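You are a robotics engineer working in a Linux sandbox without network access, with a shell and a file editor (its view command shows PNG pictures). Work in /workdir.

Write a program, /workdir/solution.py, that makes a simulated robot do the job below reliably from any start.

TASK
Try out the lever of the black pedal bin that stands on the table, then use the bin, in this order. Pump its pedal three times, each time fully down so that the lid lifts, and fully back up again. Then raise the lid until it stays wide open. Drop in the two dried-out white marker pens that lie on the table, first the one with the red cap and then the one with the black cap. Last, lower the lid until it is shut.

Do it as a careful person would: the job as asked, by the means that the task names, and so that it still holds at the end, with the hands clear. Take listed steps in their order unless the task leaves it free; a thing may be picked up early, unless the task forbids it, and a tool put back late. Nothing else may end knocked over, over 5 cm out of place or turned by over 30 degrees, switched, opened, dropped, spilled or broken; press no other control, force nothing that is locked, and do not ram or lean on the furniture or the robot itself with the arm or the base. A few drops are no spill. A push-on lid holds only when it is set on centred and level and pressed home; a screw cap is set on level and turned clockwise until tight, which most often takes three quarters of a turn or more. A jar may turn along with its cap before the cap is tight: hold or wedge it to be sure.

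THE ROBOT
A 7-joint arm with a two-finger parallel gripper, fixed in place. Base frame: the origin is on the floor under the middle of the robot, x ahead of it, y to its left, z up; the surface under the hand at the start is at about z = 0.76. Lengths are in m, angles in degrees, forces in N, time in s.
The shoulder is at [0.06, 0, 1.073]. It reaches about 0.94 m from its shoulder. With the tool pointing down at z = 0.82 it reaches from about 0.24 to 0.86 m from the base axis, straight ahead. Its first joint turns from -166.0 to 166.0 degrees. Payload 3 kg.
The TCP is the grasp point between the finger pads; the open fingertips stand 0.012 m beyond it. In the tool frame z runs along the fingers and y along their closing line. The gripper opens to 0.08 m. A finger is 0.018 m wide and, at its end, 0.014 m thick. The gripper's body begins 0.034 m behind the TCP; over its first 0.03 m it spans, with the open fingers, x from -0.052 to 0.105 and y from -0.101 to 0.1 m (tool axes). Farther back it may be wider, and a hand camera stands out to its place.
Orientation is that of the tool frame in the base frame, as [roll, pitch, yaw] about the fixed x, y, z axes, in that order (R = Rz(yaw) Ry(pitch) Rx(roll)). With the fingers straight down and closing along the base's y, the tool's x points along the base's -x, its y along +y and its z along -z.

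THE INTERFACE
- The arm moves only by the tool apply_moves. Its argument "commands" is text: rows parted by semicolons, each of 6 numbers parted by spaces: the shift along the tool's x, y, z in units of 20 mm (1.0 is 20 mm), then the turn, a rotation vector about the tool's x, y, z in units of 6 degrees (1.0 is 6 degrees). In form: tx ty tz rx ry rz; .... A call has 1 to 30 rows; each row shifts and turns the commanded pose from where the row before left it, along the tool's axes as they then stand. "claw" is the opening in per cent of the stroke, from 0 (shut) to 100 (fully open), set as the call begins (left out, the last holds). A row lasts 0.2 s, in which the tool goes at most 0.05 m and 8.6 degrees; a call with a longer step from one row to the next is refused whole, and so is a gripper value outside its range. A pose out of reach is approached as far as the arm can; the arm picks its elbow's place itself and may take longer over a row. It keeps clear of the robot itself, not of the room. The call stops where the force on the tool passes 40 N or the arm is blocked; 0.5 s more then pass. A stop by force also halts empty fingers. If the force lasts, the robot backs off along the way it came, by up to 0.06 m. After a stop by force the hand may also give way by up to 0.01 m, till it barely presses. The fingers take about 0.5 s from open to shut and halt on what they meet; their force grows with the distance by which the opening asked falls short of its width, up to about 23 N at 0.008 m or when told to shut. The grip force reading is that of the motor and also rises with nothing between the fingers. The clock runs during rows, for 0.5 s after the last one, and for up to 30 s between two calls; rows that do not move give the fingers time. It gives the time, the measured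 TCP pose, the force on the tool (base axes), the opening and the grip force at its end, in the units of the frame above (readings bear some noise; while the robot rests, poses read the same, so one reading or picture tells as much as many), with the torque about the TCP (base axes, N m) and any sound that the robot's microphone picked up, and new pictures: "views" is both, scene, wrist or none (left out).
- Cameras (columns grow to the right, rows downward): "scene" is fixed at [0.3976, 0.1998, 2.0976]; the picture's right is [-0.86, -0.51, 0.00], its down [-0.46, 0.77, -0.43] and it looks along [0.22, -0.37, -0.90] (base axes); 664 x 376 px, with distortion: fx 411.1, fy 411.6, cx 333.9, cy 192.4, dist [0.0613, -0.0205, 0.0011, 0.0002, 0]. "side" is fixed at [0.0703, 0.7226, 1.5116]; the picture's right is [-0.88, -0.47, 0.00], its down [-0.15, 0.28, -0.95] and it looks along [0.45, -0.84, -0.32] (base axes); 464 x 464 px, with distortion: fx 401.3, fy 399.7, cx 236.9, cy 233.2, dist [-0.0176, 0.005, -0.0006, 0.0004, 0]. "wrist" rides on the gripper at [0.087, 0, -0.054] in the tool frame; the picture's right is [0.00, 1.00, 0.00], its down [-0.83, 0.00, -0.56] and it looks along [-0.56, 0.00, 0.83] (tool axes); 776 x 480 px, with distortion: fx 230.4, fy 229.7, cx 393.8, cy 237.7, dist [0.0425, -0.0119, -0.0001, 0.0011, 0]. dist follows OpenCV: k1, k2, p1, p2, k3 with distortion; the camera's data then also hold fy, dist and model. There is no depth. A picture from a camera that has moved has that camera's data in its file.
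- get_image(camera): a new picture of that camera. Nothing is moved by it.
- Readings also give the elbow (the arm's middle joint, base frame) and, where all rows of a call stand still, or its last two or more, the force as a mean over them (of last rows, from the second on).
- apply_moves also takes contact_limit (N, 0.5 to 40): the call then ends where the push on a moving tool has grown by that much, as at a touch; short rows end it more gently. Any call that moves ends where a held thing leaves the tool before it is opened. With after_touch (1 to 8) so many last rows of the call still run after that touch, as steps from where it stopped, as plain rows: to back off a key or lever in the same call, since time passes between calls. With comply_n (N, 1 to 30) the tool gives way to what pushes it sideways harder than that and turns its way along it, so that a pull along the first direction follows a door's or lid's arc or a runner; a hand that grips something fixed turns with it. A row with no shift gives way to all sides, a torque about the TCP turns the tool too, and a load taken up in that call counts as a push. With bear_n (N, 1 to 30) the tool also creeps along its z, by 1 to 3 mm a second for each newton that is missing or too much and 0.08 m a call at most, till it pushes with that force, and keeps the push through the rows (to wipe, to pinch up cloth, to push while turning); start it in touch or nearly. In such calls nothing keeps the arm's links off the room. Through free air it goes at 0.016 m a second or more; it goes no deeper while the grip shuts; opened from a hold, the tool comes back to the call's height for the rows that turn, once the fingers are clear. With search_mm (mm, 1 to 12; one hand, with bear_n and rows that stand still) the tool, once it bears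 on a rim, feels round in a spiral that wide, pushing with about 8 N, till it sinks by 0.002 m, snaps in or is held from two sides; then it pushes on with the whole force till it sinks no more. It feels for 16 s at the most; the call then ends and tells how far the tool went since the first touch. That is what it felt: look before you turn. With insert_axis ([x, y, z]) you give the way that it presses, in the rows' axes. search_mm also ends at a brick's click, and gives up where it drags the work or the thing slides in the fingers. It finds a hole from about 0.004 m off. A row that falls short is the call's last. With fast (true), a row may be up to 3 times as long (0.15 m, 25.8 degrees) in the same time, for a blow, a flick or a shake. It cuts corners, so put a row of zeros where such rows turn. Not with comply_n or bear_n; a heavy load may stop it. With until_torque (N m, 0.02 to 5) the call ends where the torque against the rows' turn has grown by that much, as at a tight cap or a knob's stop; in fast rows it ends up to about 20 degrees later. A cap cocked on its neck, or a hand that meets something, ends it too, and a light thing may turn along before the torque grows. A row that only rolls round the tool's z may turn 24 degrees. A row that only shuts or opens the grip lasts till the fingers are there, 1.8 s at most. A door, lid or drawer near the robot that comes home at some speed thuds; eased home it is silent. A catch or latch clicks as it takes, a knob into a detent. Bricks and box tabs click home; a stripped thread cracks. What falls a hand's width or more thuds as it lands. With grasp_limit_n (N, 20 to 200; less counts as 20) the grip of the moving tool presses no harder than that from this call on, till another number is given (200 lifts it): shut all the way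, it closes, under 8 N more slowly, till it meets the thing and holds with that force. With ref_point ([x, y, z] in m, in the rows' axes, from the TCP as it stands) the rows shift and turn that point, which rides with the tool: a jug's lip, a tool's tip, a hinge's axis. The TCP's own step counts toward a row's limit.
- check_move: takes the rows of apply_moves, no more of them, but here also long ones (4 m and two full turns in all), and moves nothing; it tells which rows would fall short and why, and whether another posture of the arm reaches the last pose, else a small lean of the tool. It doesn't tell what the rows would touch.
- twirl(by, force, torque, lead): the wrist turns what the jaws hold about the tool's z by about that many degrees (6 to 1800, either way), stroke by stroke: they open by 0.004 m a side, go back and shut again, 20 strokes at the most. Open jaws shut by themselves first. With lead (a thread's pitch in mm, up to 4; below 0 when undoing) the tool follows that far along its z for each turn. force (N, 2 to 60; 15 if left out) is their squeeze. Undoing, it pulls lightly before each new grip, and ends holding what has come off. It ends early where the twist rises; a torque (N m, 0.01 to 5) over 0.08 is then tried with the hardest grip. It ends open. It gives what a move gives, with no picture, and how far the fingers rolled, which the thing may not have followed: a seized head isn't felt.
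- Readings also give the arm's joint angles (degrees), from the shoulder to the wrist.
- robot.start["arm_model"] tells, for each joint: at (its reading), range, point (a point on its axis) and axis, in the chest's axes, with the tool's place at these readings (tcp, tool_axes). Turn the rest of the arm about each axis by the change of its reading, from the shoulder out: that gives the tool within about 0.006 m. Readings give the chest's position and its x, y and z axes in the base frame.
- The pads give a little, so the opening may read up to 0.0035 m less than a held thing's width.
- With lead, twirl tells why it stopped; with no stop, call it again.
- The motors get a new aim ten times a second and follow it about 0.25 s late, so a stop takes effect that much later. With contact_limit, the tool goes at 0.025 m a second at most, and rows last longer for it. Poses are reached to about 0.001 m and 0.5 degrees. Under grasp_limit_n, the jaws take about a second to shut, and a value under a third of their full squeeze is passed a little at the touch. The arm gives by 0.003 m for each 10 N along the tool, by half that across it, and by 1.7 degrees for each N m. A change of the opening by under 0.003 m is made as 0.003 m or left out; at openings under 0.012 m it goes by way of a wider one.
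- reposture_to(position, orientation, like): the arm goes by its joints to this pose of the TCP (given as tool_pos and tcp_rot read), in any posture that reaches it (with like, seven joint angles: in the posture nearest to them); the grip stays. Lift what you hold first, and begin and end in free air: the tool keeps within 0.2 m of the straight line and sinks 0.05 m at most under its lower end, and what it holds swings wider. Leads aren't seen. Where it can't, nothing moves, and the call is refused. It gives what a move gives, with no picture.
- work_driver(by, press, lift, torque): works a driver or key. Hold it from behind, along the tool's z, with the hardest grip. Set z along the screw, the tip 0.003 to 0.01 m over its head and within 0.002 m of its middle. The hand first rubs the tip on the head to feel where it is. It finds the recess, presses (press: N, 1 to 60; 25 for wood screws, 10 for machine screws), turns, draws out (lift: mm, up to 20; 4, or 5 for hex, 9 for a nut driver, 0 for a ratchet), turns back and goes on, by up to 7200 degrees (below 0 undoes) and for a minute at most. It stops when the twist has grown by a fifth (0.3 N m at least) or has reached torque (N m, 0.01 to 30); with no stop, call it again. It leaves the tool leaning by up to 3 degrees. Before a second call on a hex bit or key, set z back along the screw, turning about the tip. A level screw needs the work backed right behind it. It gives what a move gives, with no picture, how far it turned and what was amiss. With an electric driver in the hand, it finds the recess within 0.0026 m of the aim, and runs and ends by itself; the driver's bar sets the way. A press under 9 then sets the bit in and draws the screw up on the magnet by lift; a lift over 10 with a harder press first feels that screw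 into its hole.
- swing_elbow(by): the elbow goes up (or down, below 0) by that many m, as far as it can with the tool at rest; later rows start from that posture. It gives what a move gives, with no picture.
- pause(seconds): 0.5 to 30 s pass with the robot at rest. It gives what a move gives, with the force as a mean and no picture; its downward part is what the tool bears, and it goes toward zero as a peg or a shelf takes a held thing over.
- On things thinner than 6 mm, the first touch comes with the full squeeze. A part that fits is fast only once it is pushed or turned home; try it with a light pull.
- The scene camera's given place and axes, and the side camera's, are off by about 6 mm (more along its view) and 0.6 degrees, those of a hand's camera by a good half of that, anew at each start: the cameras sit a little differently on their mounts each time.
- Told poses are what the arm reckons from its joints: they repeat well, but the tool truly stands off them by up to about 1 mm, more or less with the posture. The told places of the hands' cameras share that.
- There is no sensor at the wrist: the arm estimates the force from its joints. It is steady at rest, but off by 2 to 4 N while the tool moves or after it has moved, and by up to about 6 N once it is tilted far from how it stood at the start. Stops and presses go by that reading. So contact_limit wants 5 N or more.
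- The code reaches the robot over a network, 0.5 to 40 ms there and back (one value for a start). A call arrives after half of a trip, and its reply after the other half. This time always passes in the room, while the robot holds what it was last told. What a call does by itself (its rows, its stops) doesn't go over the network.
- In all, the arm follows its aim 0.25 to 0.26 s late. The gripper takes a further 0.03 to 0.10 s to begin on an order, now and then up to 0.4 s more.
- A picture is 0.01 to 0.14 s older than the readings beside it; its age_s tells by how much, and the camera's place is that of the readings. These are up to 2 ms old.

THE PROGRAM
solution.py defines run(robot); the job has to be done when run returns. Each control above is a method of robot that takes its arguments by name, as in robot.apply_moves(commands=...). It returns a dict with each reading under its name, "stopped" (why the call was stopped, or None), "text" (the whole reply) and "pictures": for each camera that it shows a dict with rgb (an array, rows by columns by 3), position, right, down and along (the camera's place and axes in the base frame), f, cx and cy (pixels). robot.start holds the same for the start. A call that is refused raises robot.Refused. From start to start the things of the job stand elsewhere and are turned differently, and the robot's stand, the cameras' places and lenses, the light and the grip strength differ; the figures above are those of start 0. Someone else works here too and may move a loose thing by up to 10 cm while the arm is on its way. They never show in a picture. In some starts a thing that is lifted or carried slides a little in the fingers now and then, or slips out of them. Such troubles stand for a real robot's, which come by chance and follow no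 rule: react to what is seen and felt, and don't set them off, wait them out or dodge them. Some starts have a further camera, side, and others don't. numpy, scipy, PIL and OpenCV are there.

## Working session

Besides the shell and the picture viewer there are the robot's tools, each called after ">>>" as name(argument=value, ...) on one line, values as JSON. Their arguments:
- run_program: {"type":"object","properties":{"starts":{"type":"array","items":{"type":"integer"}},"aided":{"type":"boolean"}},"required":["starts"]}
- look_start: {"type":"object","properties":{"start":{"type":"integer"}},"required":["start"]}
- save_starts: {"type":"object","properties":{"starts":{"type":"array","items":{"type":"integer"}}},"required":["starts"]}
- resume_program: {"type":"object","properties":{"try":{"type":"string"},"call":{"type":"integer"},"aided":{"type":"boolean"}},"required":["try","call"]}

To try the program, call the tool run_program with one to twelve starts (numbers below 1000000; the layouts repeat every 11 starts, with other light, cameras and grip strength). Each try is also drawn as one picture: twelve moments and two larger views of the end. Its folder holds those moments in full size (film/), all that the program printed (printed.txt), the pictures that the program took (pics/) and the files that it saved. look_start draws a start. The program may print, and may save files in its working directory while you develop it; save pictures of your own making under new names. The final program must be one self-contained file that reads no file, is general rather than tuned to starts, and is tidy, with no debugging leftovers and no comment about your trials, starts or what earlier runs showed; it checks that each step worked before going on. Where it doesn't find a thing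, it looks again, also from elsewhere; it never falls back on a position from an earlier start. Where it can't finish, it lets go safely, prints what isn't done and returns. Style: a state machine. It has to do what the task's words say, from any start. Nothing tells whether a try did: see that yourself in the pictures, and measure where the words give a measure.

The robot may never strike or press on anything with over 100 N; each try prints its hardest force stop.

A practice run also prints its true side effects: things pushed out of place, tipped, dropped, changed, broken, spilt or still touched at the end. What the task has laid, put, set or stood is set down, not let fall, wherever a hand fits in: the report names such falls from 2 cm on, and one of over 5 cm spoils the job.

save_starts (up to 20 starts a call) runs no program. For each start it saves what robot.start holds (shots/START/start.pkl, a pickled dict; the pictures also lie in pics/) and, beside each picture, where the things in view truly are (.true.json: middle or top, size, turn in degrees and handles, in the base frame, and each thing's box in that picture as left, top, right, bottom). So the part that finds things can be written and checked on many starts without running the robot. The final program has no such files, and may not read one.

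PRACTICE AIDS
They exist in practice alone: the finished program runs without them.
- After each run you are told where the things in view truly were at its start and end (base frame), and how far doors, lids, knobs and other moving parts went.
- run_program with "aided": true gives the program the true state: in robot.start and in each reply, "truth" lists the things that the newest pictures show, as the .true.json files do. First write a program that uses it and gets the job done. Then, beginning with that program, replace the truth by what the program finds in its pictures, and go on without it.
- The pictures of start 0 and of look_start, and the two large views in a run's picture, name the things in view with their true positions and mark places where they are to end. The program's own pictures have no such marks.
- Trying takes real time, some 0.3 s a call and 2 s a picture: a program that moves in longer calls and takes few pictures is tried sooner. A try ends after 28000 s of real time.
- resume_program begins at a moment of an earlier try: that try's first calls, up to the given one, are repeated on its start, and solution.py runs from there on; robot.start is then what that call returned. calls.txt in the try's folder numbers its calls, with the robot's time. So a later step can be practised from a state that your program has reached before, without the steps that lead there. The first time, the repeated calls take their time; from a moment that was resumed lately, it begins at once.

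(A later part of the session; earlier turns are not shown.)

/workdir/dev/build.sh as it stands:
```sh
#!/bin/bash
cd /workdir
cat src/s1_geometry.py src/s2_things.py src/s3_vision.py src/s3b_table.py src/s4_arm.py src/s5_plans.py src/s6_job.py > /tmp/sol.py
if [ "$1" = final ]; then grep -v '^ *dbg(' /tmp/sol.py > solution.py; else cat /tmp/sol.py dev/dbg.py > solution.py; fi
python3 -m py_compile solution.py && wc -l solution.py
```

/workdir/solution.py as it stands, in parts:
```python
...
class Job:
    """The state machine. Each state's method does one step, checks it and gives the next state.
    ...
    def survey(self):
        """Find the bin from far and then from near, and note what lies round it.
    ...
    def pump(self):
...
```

>>> run_program(starts=[33,32], aided=true)

```text
start 33: the program crashed; ended at 2 s after 2 calls; force stops 0; side effects: none; picture: runs/018_start33/film.png
truly, at the start (base frame, m): pedal middle [0.754, 0.1, 0.799], turned to -0.0 degrees (shut 0.0, open 6.0); pedal bin lid middle [0.754, -0.049, 1.123], turned to -0.0 degrees (shut 0.0, open 94.0); marker pen middle [0.588, -0.134, 0.769], turned -104.0 degrees; pedal bin middle [0.754, -0.05, 0.932], turned 180.0 degrees; marker pen middle [0.411, -0.084, 0.769], turned -136.0 degrees
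truly, at the end (base frame, m): pedal middle [0.754, 0.1, 0.799], turned to -0.0 degrees (shut 0.0, open 6.0); pedal bin lid middle [0.754, -0.049, 1.123], turned to -0.0 degrees (shut 0.0, open 94.0); marker pen middle [0.588, -0.134, 0.769], turned -104.0 degrees; pedal bin middle [0.754, -0.05, 0.932], turned 180.0 degrees; marker pen middle [0.411, -0.084, 0.769], turned -136.0 degrees
truly, parts that move: pedal turns from 0 (shut) to 6 (open) degrees: -0 at the start, -0 to -0 on the way, -0 at the end; pedal bin lid turns from 0 (shut) to 94 (open) degrees: -0 at the start, -0 to -0 on the way, -0 at the end
Traceback (most recent call last):
  File "solution.py", line 1680, in run
    job.survey()
    ~~~~~~~~~~^^
  File "solution.py", line 1348, in survey
    views = [eyes.glance()]
             ~~~~~~~~~~~^^
  File "solution.py", line 1233, in glance
    dbg(self, "", "view")
    ~~~^^^^^^^^^^^^^^^^^^
  File "solution.py", line 1643, in dbg
    mount=job.hand_mount.copy(), state=_pics[-1]), out)
                                       ~~~~~^^^^
IndexError: list index out of range

start 32: the program crashed; ended at 2 s after 2 calls; force stops 0; side effects: none; picture: runs/018_start32/film.png
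truly, at the start (base frame, m): pedal middle [0.602, -0.461, 0.799], turned to -0.0 degrees (shut 0.0, open 6.0); pedal bin lid middle [0.497, -0.566, 1.123], turned to -0.0 degrees (shut 0.0, open 94.0); marker pen middle [0.199, -0.513, 0.769], turned -170.0 degrees; pedal bin middle [0.496, -0.567, 0.932], turned 135.0 degrees; marker pen middle [0.232, -0.346, 0.769], turned 39.0 degrees
truly, at the end (base frame, m): pedal middle [0.602, -0.461, 0.799], turned to -0.0 degrees (shut 0.0, open 6.0); pedal bin lid middle [0.497, -0.566, 1.123], turned to -0.0 degrees (shut 0.0, open 94.0); marker pen middle [0.199, -0.513, 0.769], turned -170.0 degrees; pedal bin middle [0.496, -0.567, 0.932], turned 135.0 degrees; marker pen middle [0.232, -0.346, 0.769], turned 39.0 degrees
truly, parts that move: pedal turns from 0 (shut) to 6 (open) degrees: -0 at the start, -0 to -0 on the way, -0 at the end; pedal bin lid turns from 0 (shut) to 94 (open) degrees: -0 at the start, -0 to -0 on the way, -0 at the end
Traceback (most recent call last):
  File "solution.py", line 1680, in run
    job.survey()
    ~~~~~~~~~~^^
  File "solution.py", line 1348, in survey
    views = [eyes.glance()]
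             ~~~~~~~~~~~^^
  File "solution.py", line 1233, in glance
    dbg(self, "", "view")
    ~~~^^^^^^^^^^^^^^^^^^
  File "solution.py", line 1643, in dbg
    mount=job.hand_mount.copy(), state=_pics[-1]), out)
                                       ~~~~~^^^^
IndexError: list index out of range
```

```bash
cd /workdir; tail -15 solution.py > /tmp/spy.py; dev/build.sh final; cat /tmp/spy.py >> solution.py; tail -20 solution.py
```

```text
1609 solution.py
        return State.END


def run(robot):
    Job(robot).run()


def run(robot):
    job = Job(robot)
    get = robot.get_image

    class Spy:
        def get_image(self, **k):
            r = get(**k)
            print(round(r["time"], 1), [(o["name"], o.get("now"))
                             for o in r["truth"] if o["name"] in ("pedal", "pedal bin lid")])
            return r
    job.eyes.robot = Spy()
    job.survey()
    job.pump()
```

>>> run_program(starts=[33,32], aided=true)

```text
start 33: the program crashed; ended at 2 s after 3 calls; force stops 0; side effects: none; picture: runs/019_start33/film.png
truly, at the start (base frame, m): pedal middle [0.754, 0.1, 0.799], turned to -0.0 degrees (shut 0.0, open 6.0); pedal bin lid middle [0.754, -0.049, 1.123], turned to -0.0 degrees (shut 0.0, open 94.0); marker pen middle [0.588, -0.134, 0.769], turned -104.0 degrees; pedal bin middle [0.754, -0.05, 0.932], turned 180.0 degrees; marker pen middle [0.411, -0.084, 0.769], turned -136.0 degrees
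truly, at the end (base frame, m): pedal middle [0.754, 0.1, 0.799], turned to -0.0 degrees (shut 0.0, open 6.0); pedal bin lid middle [0.754, -0.049, 1.123], turned to -0.0 degrees (shut 0.0, open 94.0); marker pen middle [0.588, -0.134, 0.769], turned -104.0 degrees; pedal bin middle [0.754, -0.05, 0.932], turned 180.0 degrees; marker pen middle [0.411, -0.084, 0.769], turned -136.0 degrees
truly, parts that move: pedal turns from 0 (shut) to 6 (open) degrees: -0 at the start, -0 to -0 on the way, -0 at the end; pedal bin lid turns from 0 (shut) to 94 (open) degrees: -0 at the start, -0 to -0 on the way, -0 at the end
Traceback (most recent call last):
  File "solution.py", line 1623, in run
    job.survey()
    ~~~~~~~~~~^^
  File "solution.py", line 1346, in survey
    far = views + [eyes.scene()]
                   ~~~~~~~~~~^^
  File "solution.py", line 1242, in scene
    view = View(self.robot.get_image(camera="scene")["pictures"]["scene"], self.scene_mount)
                ~~~~~~~~~~~~~~~~~~~~^^^^^^^^^^^^^^^^
  File "solution.py", line 1619, in get_image
    print(round(r["time"], 1), [(o["name"], o.get("now"))
                ~^^^^^^^^
KeyError: 'time'

start 32: the program crashed; ended at 2 s after 3 calls; force stops 0; side effects: none; picture: runs/019_start32/film.png
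truly, at the start (base frame, m): pedal middle [0.602, -0.461, 0.799], turned to -0.0 degrees (shut 0.0, open 6.0); pedal bin lid middle [0.497, -0.566, 1.123], turned to -0.0 degrees (shut 0.0, open 94.0); marker pen middle [0.199, -0.513, 0.769], turned -170.0 degrees; pedal bin middle [0.496, -0.567, 0.932], turned 135.0 degrees; marker pen middle [0.232, -0.346, 0.769], turned 39.0 degrees
truly, at the end (base frame, m): pedal middle [0.602, -0.461, 0.799], turned to -0.0 degrees (shut 0.0, open 6.0); pedal bin lid middle [0.497, -0.566, 1.123], turned to -0.0 degrees (shut 0.0, open 94.0); marker pen middle [0.199, -0.513, 0.769], turned -170.0 degrees; pedal bin middle [0.496, -0.567, 0.932], turned 135.0 degrees; marker pen middle [0.232, -0.346, 0.769], turned 39.0 degrees
truly, parts that move: pedal turns from 0 (shut) to 6 (open) degrees: -0 at the start, -0 to -0 on the way, -0 at the end; pedal bin lid turns from 0 (shut) to 94 (open) degrees: -0 at the start, -0 to -0 on the way, -0 at the end
Traceback (most recent call last):
  File "solution.py", line 1623, in run
    job.survey()
    ~~~~~~~~~~^^
  File "solution.py", line 1346, in survey
    far = views + [eyes.scene()]
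                   ~~~~~~~~~~^^
  File "solution.py", line 1242, in scene
    view = View(self.robot.get_image(camera="scene")["pictures"]["scene"], self.scene_mount)
                ~~~~~~~~~~~~~~~~~~~~^^^^^^^^^^^^^^^^
  File "solution.py", line 1619, in get_image
    print(round(r["time"], 1), [(o["name"], o.get("now"))
                ~^^^^^^^^
KeyError: 'time'
```

```bash
cd /workdir; grep -n "truth" dev/ex*.py dev/base.py | head -5; dev/build.sh final; cat >> solution.py <<'E'


def run(robot):
    job = Job(robot)

    class Spy:
        def get_image(self, **k):
            r = robot.get_image(**k)
            truth = r.get("truth") or []
            print([(o["name"], o.get("now")) for o in truth if o["name"] in ("pedal", "pedal bin lid")] or list(r))
            return r
    job.eyes.robot = Spy()
    job.survey()
    job.pump()
E
```

```text
dev/ex1.py:4:    A=Arm(robot); print(robot.start.get('truth'))
dev/ex1.py:5:    c,B=truthbin(robot.start); W=lambda *v: c+B@np.array(v,float)
dev/ex3.py:2:    t=r['truth']; t=t['things'] if isinstance(t,dict) else t
dev/ex3.py:5:    A=Arm(robot); c,B=truthbin(robot.start); W=lambda *v: c+B@np.array(v,float)
dev/ex4.py:7:    t=r['truth']; t=t['things'] if isinstance(t,dict) else t
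1609 solution.py
```

>>> run_program(starts=[33,32], aided=true)

```text
start 33: the program ran to its end; ended at 94 s after 48 calls; force stops 0; side effects: none; picture: runs/020_start33/film.png
truly, at the start (base frame, m): pedal middle [0.754, 0.1, 0.799], turned to -0.0 degrees (shut 0.0, open 6.0); pedal bin lid middle [0.754, -0.049, 1.123], turned to -0.0 degrees (shut 0.0, open 94.0); marker pen middle [0.588, -0.134, 0.769], turned -104.0 degrees; pedal bin middle [0.754, -0.05, 0.932], turned 180.0 degrees; marker pen middle [0.411, -0.084, 0.769], turned -136.0 degrees
truly, at the end (base frame, m): pedal middle [0.754, 0.1, 0.799], turned to -0.0 degrees (shut 0.0, open 6.0); pedal bin lid middle [0.754, -0.049, 1.123], turned to -0.0 degrees (shut 0.0, open 94.0); marker pen middle [0.588, -0.134, 0.769], turned -104.0 degrees; pedal bin middle [0.754, -0.05, 0.932], turned 180.0 degrees; marker pen middle [0.411, -0.084, 0.769], turned -136.0 degrees; spare tub middle [0.73, 0.29, 0.819], turned -90.0 degrees; press stud middle [0.643, 0.022, 0.762], turned -90.0 degrees; concrete weight middle [0.436, 0.111, 0.786], turned -90.0 degrees; batch card middle [0.44, 0.3, 0.76], turned -95.0 degrees; rubber stamp middle [0.44, 0.43, 0.799], turned -80.0 degrees; kitchen scale middle [0.97, 0.3, 0.769], turned 90.0 degrees
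truly, parts that move: pedal turns from 0 (shut) to 6 (open) degrees: -0 at the start, -0 to 6.5 on the way, -0 at the end; pedal bin lid turns from 0 (shut) to 94 (open) degrees: -0 at the start, -0 to 68.3 on the way, -0 at the end; iron heat dial turns from 0 (shut) to 270 (open) degrees: 0 at the start, 0 to 0 on the way, 0 at the end
[('pedal', -0.0), ('pedal bin lid', -0.0)]
[('pedal', -0.0), ('pedal bin lid', -0.0)]
[('pedal', 6.5), ('pedal bin lid', 68.2)]
[('pedal', -0.0), ('pedal bin lid', -0.0)]
[('pedal', 6.5), ('pedal bin lid', 68.2)]
[('pedal', -0.0), ('pedal bin lid', -0.0)]
[('pedal', 6.5), ('pedal bin lid', 68.3)]
[('pedal', -0.0), ('pedal bin lid', -0.0)]

start 32: the program ran to its end; ended at 97 s after 46 calls; force stops 0; side effects: none; picture: runs/020_start32/film.png
truly, at the start (base frame, m): pedal middle [0.602, -0.461, 0.799], turned to -0.0 degrees (shut 0.0, open 6.0); pedal bin lid middle [0.497, -0.566, 1.123], turned to -0.0 degrees (shut 0.0, open 94.0); marker pen middle [0.199, -0.513, 0.769], turned -170.0 degrees; pedal bin middle [0.496, -0.567, 0.932], turned 135.0 degrees; marker pen middle [0.232, -0.346, 0.769], turned 39.0 degrees
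truly, at the end (base frame, m): pedal middle [0.603, -0.461, 0.799], turned to -0.0 degrees (shut 0.0, open 6.0); pedal bin lid middle [0.497, -0.566, 1.123], turned to -0.0 degrees (shut 0.0, open 94.0); marker pen middle [0.199, -0.513, 0.769], turned -170.0 degrees; pedal bin middle [0.497, -0.567, 0.932], turned 135.0 degrees; marker pen middle [0.232, -0.346, 0.769], turned 39.0 degrees; spare tub middle [0.721, -0.311, 0.819], turned -135.0 degrees; press stud middle [0.469, -0.438, 0.762], turned -135.0 degrees; concrete weight middle [0.385, -0.228, 0.786], turned -135.0 degrees; batch card middle [0.523, -0.099, 0.76], turned -140.0 degrees; rubber stamp middle [0.615, -0.007, 0.799], turned -125.0 degrees; kitchen scale middle [0.898, -0.474, 0.769], turned 45.0 degrees
truly, parts that move: pedal turns from 0 (shut) to 6 (open) degrees: -0 at the start, -0 to 6.5 on the way, -0 at the end; pedal bin lid turns from 0 (shut) to 94 (open) degrees: -0 at the start, -0 to 68.2 on the way, -0 at the end; iron heat dial turns from 0 (shut) to 270 (open) degrees: 0 at the start, 0 to 0 on the way, 0 at the end
[('pedal', -0.0), ('pedal bin lid', -0.0)]
[('pedal', -0.0), ('pedal bin lid', -0.0)]
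[('pedal', 6.5), ('pedal bin lid', 68.2)]
[('pedal', -0.0), ('pedal bin lid', -0.0)]
[('pedal', 6.5), ('pedal bin lid', 68.2)]
[('pedal', -0.0), ('pedal bin lid', -0.0)]
[('pedal', 6.5), ('pedal bin lid', 68.2)]
[('pedal', -0.0), ('pedal bin lid', -0.0)]
```

```bash
cd /workdir; dev/build.sh final; md5sum solution.py; awk 'length>100' solution.py; grep -n -i -E "dbg|open\(|truth|pickle" solution.py; sed -n '/^class Job/,/    # The pedal/p' solution.py
```

```text
1609 solution.py
aba6aa5d3ee7a99be74a62293e1f8889  solution.py
class Job:
    """The state machine. Each state's method does one step, checks it and gives the next state.

    Any trouble leads back to the survey, and from there to the first step that is not done.
    """

    PUMPS = 3
    PEN_ORDER = ("red", "black")
    TROUBLES_PER_STATE = 6
    MOST_NUDGES = 3
    BIN_SUPPORT = 0.24
    PEN_SCORE = 0.38
    TOUCH = 8

    # Camera places and their targets: in the base frame, and then from the bin's foot.
    OVERVIEWS = np.array([((0.35, y, 1.5), (0.7, y, TABLE_Z)) for y in (0.0, 0.25, -0.25)])
    TABLE_VIEWS = [((-0.05, 0.46, 0.5), (-0.05, 0.15, 0.05)),
                   ((-0.3, 0.27, 0.5), (-0.05, 0.12, 0.1))]
    PEDAL_VIEWS = [((0.19, 0.13, 0.53), (0.15, 0.0, 0.2)), ((0.45, 0.3, 0.38), (0.1, 0.05, 0.18))]
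    MOUTH_VIEW = ((0.02, 0.02, 0.55), (0.0, 0.0, 0.0))

    def __init__(self, robot):
        self.room = Room()
        self.arm = Arm(robot, self.room)
        self.eyes = Eyes(robot, self.arm)
        # The fits raise the last two where a picture shows nothing to fit.
        self.failures = (Trouble, robot.Refused, ValueError, cv2.error)
        self.known_bin = None
        self.last_pick = None
        self.pumps, self.nudges, self.white_inside = 0, 0, 0.0
        self.pens_left = list(self.PEN_ORDER)
        self.troubles = {state: 0 for state in State}
        self.steps = {
            State.SURVEY: self.survey, State.PUMP: self.pump, State.RAISE: self.raise_lid,
            State.SEARCH: self.search, State.FETCH: self.fetch, State.NUDGE: self.nudge,
            State.DROP: self.drop, State.PUT_BACK: self.put_back, State.LOWER: self.lower_lid,
            State.CHECK: self.check, State.GIVE_UP: self.give_up}

    def run(self):
        state = State.SURVEY
        while state is not State.END:
            try:
                state = self.steps[state]()
            except self.failures as trouble:
                print(f"Trying to {state.value}: {trouble}.")
                self.troubles[state] += 1
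                spent = self.troubles[state] >= self.TROUBLES_PER_STATE
                state = State.GIVE_UP if spent else State.SURVEY

    def next_step(self):
        """The first step that is still to be done."""
        lid_open = self.room.lid > 0
        if self.holds_pen():
            return State.DROP if lid_open else State.PUT_BACK
        if self.pumps < self.PUMPS:
            return State.LOWER if lid_open else State.PUMP
        if not self.pens_left:
            return State.LOWER if lid_open else State.CHECK
        if not lid_open:
            return State.RAISE
        return State.FETCH if self.pens_left[0] in self.room.pens else State.SEARCH

    # Finding things

    def survey(self):
        """Find the bin from far and then from near, and note what lies round it.

        After a failure it starts from the next overview; after all, from the next likely spot.
        """
        room, arm, eyes, known = self.room, self.arm, self.eyes, self.known_bin
        rank, overview = divmod(self.troubles[State.SURVEY], len(self.OVERVIEWS))
        if not self.holds_pen():
            arm.load = NO_LOAD
        if any(self.troubles.values()):
            arm.aim_camera(*self.OVERVIEWS[overview])
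        if not self.holds_pen():
            arm.grip(FULL_OPENING)
        views = [eyes.glance()]
        far = views + [eyes.scene()]
        room.bin, room.lid = locate_bin(bin_spots(far)[rank], far, known)
        room.clutter, room.pens = None, {}
        facing = room.bin.square_to_robot()
        views += [eyes.look(*facing.near_side(view)) for view in self.TABLE_VIEWS]
        room.bin, room.lid = locate_bin(room.bin.pose[:2], views, known)
        views += [eyes.look(*room.bin.near_side(view)) for view in self.PEDAL_VIEWS]
        bin, room.lid = locate_bin(room.bin.pose[:2], views, known)
        bin = fit_bin(bin, room.lid, views, (10, 6, 4, 3, 2), None if known else eyes.hand_mount)
        supports = [bin_support(bin, room.lid, [view]) for view in views]
        weak_views = sum(support < 0.15 for support in supports[1:])
        if weak_views > (1 if known else 0) or np.mean(supports) < self.BIN_SUPPORT:
            eyes.hand_mount *= bool(known)
            raise Trouble("the pictures don't agree on where the bin is")
        room.bin = self.known_bin = bin
        fit_bin(bin, room.lid, [eyes.scene()], (8, 5, 3, 2), eyes.scene_mount, play=1e-4)
        room.clutter = Clutter(facing)
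        self.note_table(views, facing.near_side([0, 0.15, 0]), 0.55)
        self.troubles[State.SURVEY] = 0
        return self.next_step()

    def note_table(self, views, middle, span):
        """Note the clutter and the wanted pens that these views show; give the pens' colours."""
        room, found = self.room, {}
        for score, pen in find_pens(views, room.bin, room.lid, middle, span):
            if score > self.PEN_SCORE and pen.colour in self.pens_left:
                found.setdefault(pen.colour, pen)
        room.pens.update(found)
        for view in views:
            room.clutter.carve(view, room.bin, room.lid)
        room.clutter.settle(room.bin, room.pens.values())
        return list(found)

    def search(self):
        """Look for the next pen in the bin, where it may have fallen, and then all round it."""
        colour, facing = self.pens_left[0], self.room.bin.square_to_robot()
        if self.last_pick and self.sees_new_pen_inside():
            self.pens_left.pop(0)
            return self.next_step()
        for bearing in np.radians([90, 150, 200, 30, -20]):
            spot = facing.near_side(self.arm.random.uniform(0.25, 0.35) * heading(bearing))
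            try:
                self.arm.aim_camera(spot + 0.45 * UP, spot)
            except Trouble:
                continue
            if colour in self.note_table([self.eyes.glance()], spot, 0.35):
                return State.FETCH
        raise Trouble(f"the {colour} pen is nowhere to be seen")

    def sees_new_pen_inside(self):
        """Whether there is more white in the bin than at the last look into it."""
        bin, before = self.room.bin, self.white_inside
        view = self.eyes.look(*bin.near_side(self.MOUTH_VIEW), widest_roll=175)
        self.white_inside = white_in_bin(view, bin)
        return self.white_inside > before + 0.25

    def confirm_bin(self):
        """Check from close by that the bin stands where it did, and refine its place."""
        room, view = self.room, self.eyes.glance()
        bin = fit_bin(room.bin, room.lid, [view], (8, 6, 4, 3, 2), play=0.002)
        support = bin_support(bin, room.lid, [view])
        if support < self.BIN_SUPPORT or np.linalg.norm(bin.origin - room.bin.origin) > 0.008:
            raise Trouble("the bin is not where it was")
        room.bin = bin

    # The pedal
```

>>> run_program(starts=[42,43,44,45,46,47,48,49,50,51,52])

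```text
start 42: the program ran to its end; ended at 328 s after 177 calls; force stops 0; side effects: none; picture: runs/021_start42/film.png
truly, at the start (base frame, m): pedal middle [0.8, 0.143, 0.799], turned to -0.0 degrees (shut 0.0, open 6.0); pedal bin lid middle [0.8, -0.006, 1.123], turned to -0.0 degrees (shut 0.0, open 94.0); marker pen middle [0.615, -0.247, 0.769], turned 107.0 degrees; pedal bin middle [0.8, -0.007, 0.932], turned -180.0 degrees; marker pen middle [0.383, -0.089, 0.769], turned -55.0 degrees
truly, at the end (base frame, m): pedal middle [0.8, 0.143, 0.799], turned to -0.0 degrees (shut 0.0, open 6.0); pedal bin lid middle [0.8, -0.006, 1.123], turned to -0.0 degrees (shut 0.0, open 94.0); marker pen middle [0.779, -0.005, 0.793], turned 100.0 degrees; pedal bin middle [0.8, -0.007, 0.932], turned 180.0 degrees; marker pen middle [0.806, -0.024, 0.793], turned -78.0 degrees
truly, parts that move: pedal turns from 0 (shut) to 6 (open) degrees: -0 at the start, -0 to 6.5 on the way, -0 at the end; pedal bin lid turns from 0 (shut) to 94 (open) degrees: -0 at the start, -0 to 94 on the way, -0 at the end; iron heat dial turns from 0 (shut) to 270 (open) degrees: 0 at the start, 0 to 0 on the way, 0 at the end
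Trying to pick up a pen: the black pen slipped out of the fingers.
The job is done.

start 43: the program ran to its end; ended at 525 s after 261 calls; force stops 0; side effects: none; picture: runs/021_start43/film.png
truly, at the start (base frame, m): pedal middle [0.602, -0.461, 0.799], turned to -0.0 degrees (shut 0.0, open 6.0); pedal bin lid middle [0.497, -0.566, 1.123], turned to -0.0 degrees (shut 0.0, open 94.0); marker pen middle [0.199, -0.513, 0.769], turned -170.0 degrees; pedal bin middle [0.496, -0.567, 0.932], turned 135.0 degrees; marker pen middle [0.232, -0.346, 0.769], turned 39.0 degrees
truly, at the end (base frame, m): pedal middle [0.603, -0.461, 0.799], turned to -0.0 degrees (shut 0.0, open 6.0); pedal bin lid middle [0.497, -0.566, 1.123], turned to -0.0 degrees (shut 0.0, open 94.0); marker pen middle [0.55, -0.607, 0.794], turned -102.0 degrees; pedal bin middle [0.497, -0.567, 0.932], turned 135.0 degrees; marker pen middle [0.493, -0.55, 0.801], turned -7.0 degrees
truly, parts that move: pedal turns from 0 (shut) to 6 (open) degrees: -0 at the start, -0 to 6.5 on the way, -0 at the end; pedal bin lid turns from 0 (shut) to 94 (open) degrees: -0 at the start, -0 to 94 on the way, -0 at the end; iron heat dial turns from 0 (shut) to 270 (open) degrees: 0 at the start, 0 to 0 on the way, 0 at the end
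Trying to pick up a pen: the red pen is no longer under the hand.
Trying to drop the pen into the bin: a move was stopped: the held thing left the tool; the commanded pose is now the measured one.
Trying to pick up a pen: the red pen slipped out of the fingers.
Trying to drop the pen into the bin: the pen did not get to the bin's mouth in the hand.
The job is done.

start 44: the program ran to its end; ended at 345 s after 179 calls; force stops 0; side effects: none; picture: runs/021_start44/film.png
truly, at the start (base frame, m): pedal middle [0.754, 0.1, 0.799], turned to -0.0 degrees (shut 0.0, open 6.0); pedal bin lid middle [0.754, -0.049, 1.123], turned to -0.0 degrees (shut 0.0, open 94.0); marker pen middle [0.588, -0.134, 0.769], turned -104.0 degrees; pedal bin middle [0.754, -0.05, 0.932], turned -180.0 degrees; marker pen middle [0.411, -0.084, 0.769], turned -135.0 degrees
truly, at the end (base frame, m): pedal middle [0.754, 0.1, 0.799], turned to -0.0 degrees (shut 0.0, open 6.0); pedal bin lid middle [0.754, -0.049, 1.123], turned to -0.0 degrees (shut 0.0, open 94.0); marker pen middle [0.769, -0.092, 0.792], turned -24.0 degrees; pedal bin middle [0.754, -0.05, 0.932], turned 180.0 degrees; marker pen middle [0.741, -0.014, 0.792], turned -156.0 degrees
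truly, parts that move: pedal turns from 0 (shut) to 6 (open) degrees: -0 at the start, -0 to 6.5 on the way, -0 at the end; pedal bin lid turns from 0 (shut) to 94 (open) degrees: -0 at the start, -0 to 94 on the way, -0 at the end; iron heat dial turns from 0 (shut) to 270 (open) degrees: 0 at the start, 0 to 0 on the way, 0 at the end
Trying to pick up a pen: the red pen is no longer under the hand.
The job is done.

start 45: the program ran to its end; ended at 250 s after 137 calls; force stops 0; side effects: none; picture: runs/021_start45/film.png
truly, at the start (base frame, m): pedal middle [0.8, 0.148, 0.799], turned to -0.0 degrees (shut 0.0, open 6.0); pedal bin lid middle [0.8, -0.001, 1.123], turned to -0.0 degrees (shut 0.0, open 94.0); marker pen middle [0.634, -0.277, 0.769], turned 110.0 degrees; pedal bin middle [0.8, -0.002, 0.932], turned 180.0 degrees; marker pen middle [0.399, -0.074, 0.769], turned -145.0 degrees
truly, at the end (base frame, m): pedal middle [0.8, 0.148, 0.799], turned to -0.0 degrees (shut 0.0, open 6.0); pedal bin lid middle [0.8, -0.001, 1.123], turned to -0.0 degrees (shut 0.0, open 94.0); marker pen middle [0.763, -0.003, 0.792], turned -90.0 degrees; pedal bin middle [0.8, -0.002, 0.932], turned 180.0 degrees; marker pen middle [0.853, 0.003, 0.792], turned 110.0 degrees
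truly, parts that move: pedal turns from 0 (shut) to 6 (open) degrees: -0 at the start, -0 to 6.5 on the way, -0 at the end; pedal bin lid turns from 0 (shut) to 94 (open) degrees: -0 at the start, -0 to 94 on the way, -0 at the end; iron heat dial turns from 0 (shut) to 270 (open) degrees: 0 at the start, 0 to 0 on the way, 0 at the end; kitchen scale tare button slides from 0 (shut) to 2 (open) mm: -0 at the start, -0 to -0 on the way, -0 at the end; top thread box lid turns from 0 (shut) to 150 (open) degrees: -0 at the start, -0 to -0 on the way, -0 at the end; bottom thread box lid turns from 0 (shut) to 150 (open) degrees: -0 at the start, -0 to -0 on the way, -0 at the end
The job is done.

start 46: the program ran to its end; ended at 244 s after 131 calls; force stops 0; side effects: none; picture: runs/021_start46/film.png
truly, at the start (base frame, m): pedal middle [0.668, -0.464, 0.799], turned to -0.0 degrees (shut 0.0, open 6.0); pedal bin lid middle [0.562, -0.569, 1.123], turned to -0.0 degrees (shut 0.0, open 94.0); marker pen middle [0.18, -0.532, 0.769], turned 165.0 degrees; pedal bin middle [0.562, -0.57, 0.932], turned 135.0 degrees; marker pen middle [0.269, -0.328, 0.769], turned 90.0 degrees
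truly, at the end (base frame, m): pedal middle [0.668, -0.464, 0.799], turned to -0.0 degrees (shut 0.0, open 6.0); pedal bin lid middle [0.562, -0.569, 1.123], turned to -0.0 degrees (shut 0.0, open 94.0); marker pen middle [0.585, -0.575, 0.793], turned -91.0 degrees; pedal bin middle [0.562, -0.57, 0.932], turned 135.0 degrees; marker pen middle [0.526, -0.578, 0.793], turned -86.0 degrees
truly, parts that move: pedal turns from 0 (shut) to 6 (open) degrees: -0 at the start, -0 to 6.5 on the way, -0 at the end; pedal bin lid turns from 0 (shut) to 94 (open) degrees: -0 at the start, -0 to 94 on the way, -0 at the end; iron heat dial turns from 0 (shut) to 270 (open) degrees: 0 at the start, 0 to 0 on the way, 0 at the end; kitchen scale tare button slides from 0 (shut) to 2 (open) mm: -0 at the start, -0 to -0 on the way, -0 at the end
The job is done.

start 47: the program ran to its end; ended at 314 s after 162 calls; force stops 0; side effects: none; picture: runs/021_start47/film.png
truly, at the start (base frame, m): pedal middle [0.668, -0.455, 0.799], turned to -0.0 degrees (shut 0.0, open 6.0); pedal bin lid middle [0.562, -0.561, 1.123], turned to -0.0 degrees (shut 0.0, open 94.0); marker pen middle [0.332, -0.368, 0.769], turned -67.0 degrees; pedal bin middle [0.561, -0.561, 0.932], turned 135.0 degrees; marker pen middle [0.364, -0.291, 0.769], turned 135.0 degrees
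truly, at the end (base frame, m): pedal middle [0.668, -0.456, 0.799], turned to -0.0 degrees (shut 0.0, open 6.0); pedal bin lid middle [0.562, -0.561, 1.123], turned to -0.0 degrees (shut 0.0, open 94.0); marker pen middle [0.548, -0.567, 0.793], turned -94.0 degrees; pedal bin middle [0.562, -0.562, 0.932], turned 135.0 degrees; marker pen middle [0.596, -0.574, 0.794], turned -91.0 degrees
truly, parts that move: pedal turns from 0 (shut) to 6 (open) degrees: -0 at the start, -0 to 6.5 on the way, -0 at the end; pedal bin lid turns from 0 (shut) to 94 (open) degrees: -0 at the start, -0 to 94 on the way, -0 at the end
Trying to pick up a pen: the black pen is no longer under the hand.
The job is done.

start 48: the program ran to its end; ended at 525 s after 251 calls; force stops 0; side effects: none; picture: runs/021_start48/film.png
truly, at the start (base frame, m): pedal middle [0.677, -0.454, 0.799], turned to -0.0 degrees (shut 0.0, open 6.0); pedal bin lid middle [0.572, -0.559, 1.123], turned to -0.0 degrees (shut 0.0, open 94.0); marker pen middle [0.17, -0.557, 0.769], turned -11.0 degrees; pedal bin middle [0.571, -0.56, 0.932], turned 135.0 degrees; marker pen middle [0.187, -0.344, 0.769], turned -100.0 degrees
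truly, at the end (base frame, m): pedal middle [0.677, -0.474, 0.799], turned to -0.0 degrees (shut 0.0, open 6.0); pedal bin lid middle [0.57, -0.578, 1.123], turned to -0.0 degrees (shut 0.0, open 94.0); marker pen middle [0.598, -0.543, 0.792], turned -36.0 degrees; pedal bin middle [0.569, -0.578, 0.932], turned 134.0 degrees; marker pen middle [0.6, -0.609, 0.792], turned -13.0 degrees
truly, parts that move: pedal turns from 0 (shut) to 6 (open) degrees: -0 at the start, -0 to 6.5 on the way, -0 at the end; pedal bin lid turns from 0 (shut) to 94 (open) degrees: -0 at the start, -0 to 94 on the way, -0 at the end; iron heat dial turns from 0 (shut) to 270 (open) degrees: 0 at the start, 0 to 0 on the way, 0 at the end; kitchen scale tare button slides from 0 (shut) to 2 (open) mm: -0 at the start, -0 to -0 on the way, -0 at the end
Trying to pump the pedal: the hand met something over the pedal.
Trying to pump the pedal: the hand met something over the pedal.
Trying to pump the pedal: the hand met something over the pedal.
Trying to pump the pedal: the hand met something over the pedal.
Trying to pump the pedal: the hand met something over the pedal.
The job is done.

start 49: the program ran to its end; ended at 260 s after 142 calls; force stops 0; side effects: none; picture: runs/021_start49/film.png
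truly, at the start (base frame, m): pedal middle [0.744, 0.1, 0.799], turned to -0.0 degrees (shut 0.0, open 6.0); pedal bin lid middle [0.744, -0.049, 1.123], turned to -0.0 degrees (shut 0.0, open 94.0); marker pen middle [0.673, -0.258, 0.769], turned -124.0 degrees; pedal bin middle [0.744, -0.05, 0.932], turned -180.0 degrees; marker pen middle [0.405, -0.176, 0.769], turned -161.0 degrees
truly, at the end (base frame, m): pedal middle [0.744, 0.1, 0.799], turned to -0.0 degrees (shut 0.0, open 6.0); pedal bin lid middle [0.744, -0.049, 1.123], turned to -0.0 degrees (shut 0.0, open 94.0); marker pen middle [0.776, -0.033, 0.793], turned 117.0 degrees; pedal bin middle [0.744, -0.05, 0.932], turned 180.0 degrees; marker pen middle [0.744, -0.039, 0.802], turned -18.0 degrees
truly, parts that move: pedal turns from 0 (shut) to 6 (open) degrees: -0 at the start, -0 to 6.5 on the way, -0 at the end; pedal bin lid turns from 0 (shut) to 94 (open) degrees: -0 at the start, -0 to 94 on the way, -0 at the end; iron heat dial turns from 0 (shut) to 270 (open) degrees: 0 at the start, 0 to 0 on the way, 0 at the end; top thread box lid turns from 0 (shut) to 150 (open) degrees: -0 at the start, -0 to -0 on the way, -0 at the end; middle thread box lid turns from 0 (shut) to 150 (open) degrees: -0 at the start, -0 to -0 on the way, -0 at the end; bottom thread box lid turns from 0 (shut) to 150 (open) degrees: -0 at the start, -0 to -0 on the way, -0 at the end
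The job is done.

start 50: the program ran to its end; ended at 255 s after 137 calls; force stops 0; side effects: none; picture: runs/021_start50/film.png
truly, at the start (base frame, m): pedal middle [0.63, -0.488, 0.799], turned to -0.0 degrees (shut 0.0, open 6.0); pedal bin lid middle [0.525, -0.594, 1.123], turned to -0.0 degrees (shut 0.0, open 94.0); marker pen middle [0.333, -0.561, 0.769], turned -129.0 degrees; pedal bin middle [0.524, -0.595, 0.932], turned 135.0 degrees; marker pen middle [0.371, -0.365, 0.769], turned -45.0 degrees
truly, at the end (base frame, m): pedal middle [0.631, -0.489, 0.799], turned to -0.0 degrees (shut 0.0, open 6.0); pedal bin lid middle [0.525, -0.594, 1.123], turned to -0.0 degrees (shut 0.0, open 94.0); marker pen middle [0.553, -0.589, 0.793], turned -66.0 degrees; pedal bin middle [0.524, -0.595, 0.932], turned 135.0 degrees; marker pen middle [0.573, -0.584, 0.806], turned -124.0 degrees
truly, parts that move: pedal turns from 0 (shut) to 6 (open) degrees: -0 at the start, -0 to 6.5 on the way, -0 at the end; pedal bin lid turns from 0 (shut) to 94 (open) degrees: -0 at the start, -0 to 94 on the way, -0 at the end; iron heat dial turns from 0 (shut) to 270 (open) degrees: 0 at the start, 0 to 0 on the way, 0 at the end
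The job is done.

start 51: the program ran to its end; ended at 371 s after 191 calls; force stops 0; side effects: none; picture: runs/021_start51/film.png
truly, at the start (base frame, m): pedal middle [0.648, -0.506, 0.799], turned to -0.0 degrees (shut 0.0, open 6.0); pedal bin lid middle [0.543, -0.612, 1.123], turned to -0.0 degrees (shut 0.0, open 94.0); marker pen middle [0.29, -0.632, 0.769], turned 126.0 degrees; pedal bin middle [0.542, -0.612, 0.932], turned 135.0 degrees; marker pen middle [0.388, -0.503, 0.769], turned -131.0 degrees
truly, at the end (base frame, m): pedal middle [0.647, -0.506, 0.799], turned to -0.0 degrees (shut 0.0, open 6.0); pedal bin lid middle [0.542, -0.611, 1.123], turned to -0.0 degrees (shut 0.0, open 94.0); marker pen middle [0.513, -0.598, 0.793], turned -115.0 degrees; pedal bin middle [0.541, -0.612, 0.932], turned 135.0 degrees; marker pen middle [0.6, -0.596, 0.794], turned -46.0 degrees
truly, parts that move: pedal turns from 0 (shut) to 6 (open) degrees: -0 at the start, -0 to 6.5 on the way, -0 at the end; pedal bin lid turns from 0 (shut) to 94 (open) degrees: -0 at the start, -0 to 94 on the way, -0 at the end
Trying to pick up a pen: the black pen is no longer under the hand.
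Trying to pick up a pen: the black pen slipped out of the fingers.
The job is done.

start 52: the program ran to its end; ended at 250 s after 135 calls; force stops 0; side effects: none; picture: runs/021_start52/film.png
truly, at the start (base frame, m): pedal middle [0.578, -0.437, 0.799], turned to -0.0 degrees (shut 0.0, open 6.0); pedal bin lid middle [0.473, -0.542, 1.123], turned to -0.0 degrees (shut 0.0, open 94.0); marker pen middle [0.286, -0.651, 0.769], turned 45.0 degrees; pedal bin middle [0.472, -0.543, 0.932], turned 135.0 degrees; marker pen middle [0.228, -0.327, 0.769], turned -119.0 degrees
truly, at the end (base frame, m): pedal middle [0.579, -0.437, 0.799], turned to -0.0 degrees (shut 0.0, open 6.0); pedal bin lid middle [0.473, -0.542, 1.123], turned to -0.0 degrees (shut 0.0, open 94.0); marker pen middle [0.434, -0.498, 0.792], turned -106.0 degrees; pedal bin middle [0.472, -0.543, 0.932], turned 135.0 degrees; marker pen middle [0.538, -0.579, 0.792], turned -118.0 degrees
truly, parts that move: pedal turns from 0 (shut) to 6 (open) degrees: -0 at the start, -0 to 6.5 on the way, -0 at the end; pedal bin lid turns from 0 (shut) to 94 (open) degrees: -0 at the start, -0 to 94 on the way, -0 at the end; iron heat dial turns from 0 (shut) to 270 (open) degrees: 0 at the start, 0 to 0 on the way, 0 at the end; top thread box lid turns from 0 (shut) to 150 (open) degrees: -0 at the start, -0 to -0 on the way, -0 at the end; middle thread box lid turns from 0 (shut) to 150 (open) degrees: -0 at the start, -0 to -0 on the way, -0 at the end; bottom thread box lid turns from 0 (shut) to 150 (open) degrees: -0 at the start, -0 to -0 on the way, -0 at the end
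The job is done.
```

View /workdir/runs/021_start48/film.png

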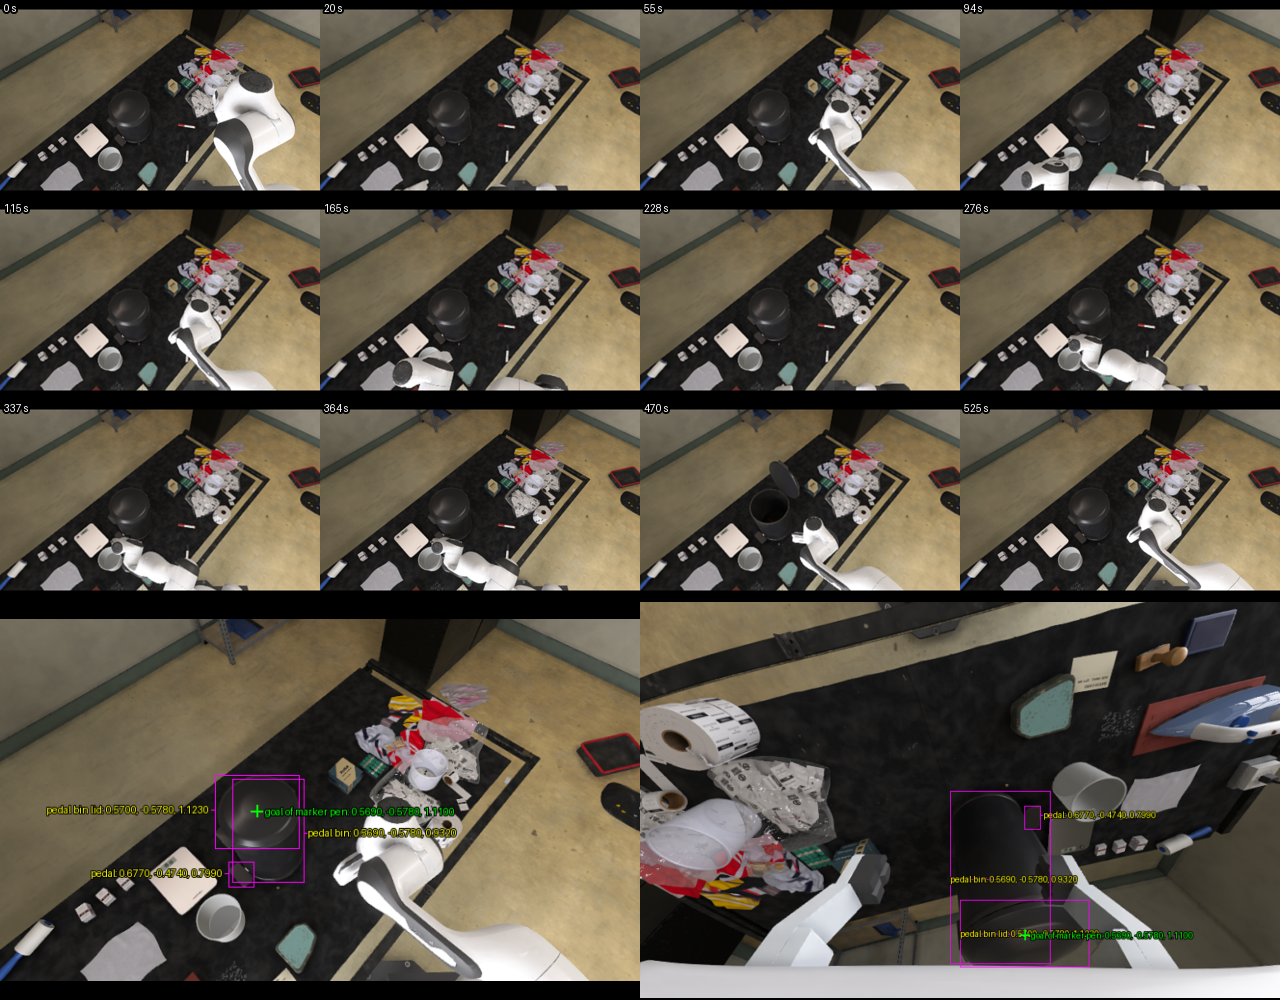

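```bash
cd /workdir; cp solution.py /tmp/final_v1.py; cp solution.py dev/final_v1.py; dev/build.sh; ls runs/021_start48 runs/021_start48/pics | head -70
```

```text
1666 solution.py
runs/021_start48:
calls.txt
film
film.png
pics
printed.txt
solution.py

runs/021_start48/pics:
000_scene.json
000_scene.png
000_side.json
000_side.png
000_wrist.json
000_wrist.png
002_wrist.json
002_wrist.png
003_scene.json
003_scene.png
006_wrist.json
006_wrist.png
010_wrist.json
010_wrist.png
014_wrist.json
014_wrist.png
018_wrist.json
018_wrist.png
019_scene.json
019_scene.png
024_wrist.json
024_wrist.png
034_wrist.json
034_wrist.png
035_scene.json
035_scene.png
039_wrist.json
039_wrist.png
042_wrist.json
042_wrist.png
047_wrist.json
047_wrist.png
050_wrist.json
050_wrist.png
051_scene.json
051_scene.png
056_wrist.json
056_wrist.png
066_wrist.json
066_wrist.png
067_scene.json
067_scene.png
071_wrist.json
071_wrist.png
074_wrist.json
074_wrist.png
078_wrist.json
078_wrist.png
080_wrist.json
080_wrist.png
081_scene.json
081_scene.png
086_wrist.json
086_wrist.png
095_wrist.json
095_wrist.png
096_scene.json
096_scene.png
099_wrist.json
099_wrist.png
103_wrist.json
```

>>> run_program(starts=[48])

```text
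start 48: the program ran to its end; ended at 313 s after 152 calls; force stops 0; side effects: none; picture: runs/022_start48/film.png
truly, at the start (base frame, m): pedal middle [0.677, -0.454, 0.799], turned to -0.0 degrees (shut 0.0, open 6.0); pedal bin lid middle [0.572, -0.559, 1.123], turned to -0.0 degrees (shut 0.0, open 94.0); marker pen middle [0.17, -0.557, 0.769], turned -11.0 degrees; pedal bin middle [0.571, -0.56, 0.932], turned 135.0 degrees; marker pen middle [0.187, -0.344, 0.769], turned -100.0 degrees
truly, at the end (base frame, m): pedal middle [0.68, -0.475, 0.799], turned to -0.0 degrees (shut 0.0, open 6.0); pedal bin lid middle [0.572, -0.577, 1.123], turned to -0.0 degrees (shut 0.0, open 94.0); marker pen middle [0.17, -0.557, 0.769], turned -11.0 degrees; pedal bin middle [0.571, -0.578, 0.932], turned 133.0 degrees; marker pen middle [0.187, -0.344, 0.769], turned -100.0 degrees
truly, parts that move: pedal turns from 0 (shut) to 6 (open) degrees: -0 at the start, -0 to -0 on the way, -0 at the end; pedal bin lid turns from 0 (shut) to 94 (open) degrees: -0 at the start, -0 to -0 on the way, -0 at the end; iron heat dial turns from 0 (shut) to 270 (open) degrees: 0 at the start, 0 to 0 on the way, 0 at the end; kitchen scale tare button slides from 0 (shut) to 2 (open) mm: -0 at the start, -0 to -0 on the way, -0 at the end
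Trying to pump the pedal: the hand met something over the pedal.
Trying to pump the pedal: the hand met something over the pedal.
Trying to pump the pedal: the hand met something over the pedal.
Trying to pump the pedal: the hand met something over the pedal.
Trying to pump the pedal: the hand met something over the pedal.
Trying to pump the pedal: the hand met something over the pedal.
Not done: pump 1 of the pedal, pump 2 of the pedal, pump 3 of the pedal, dropping the red pen in, dropping the black pen in, shutting the lid.
```

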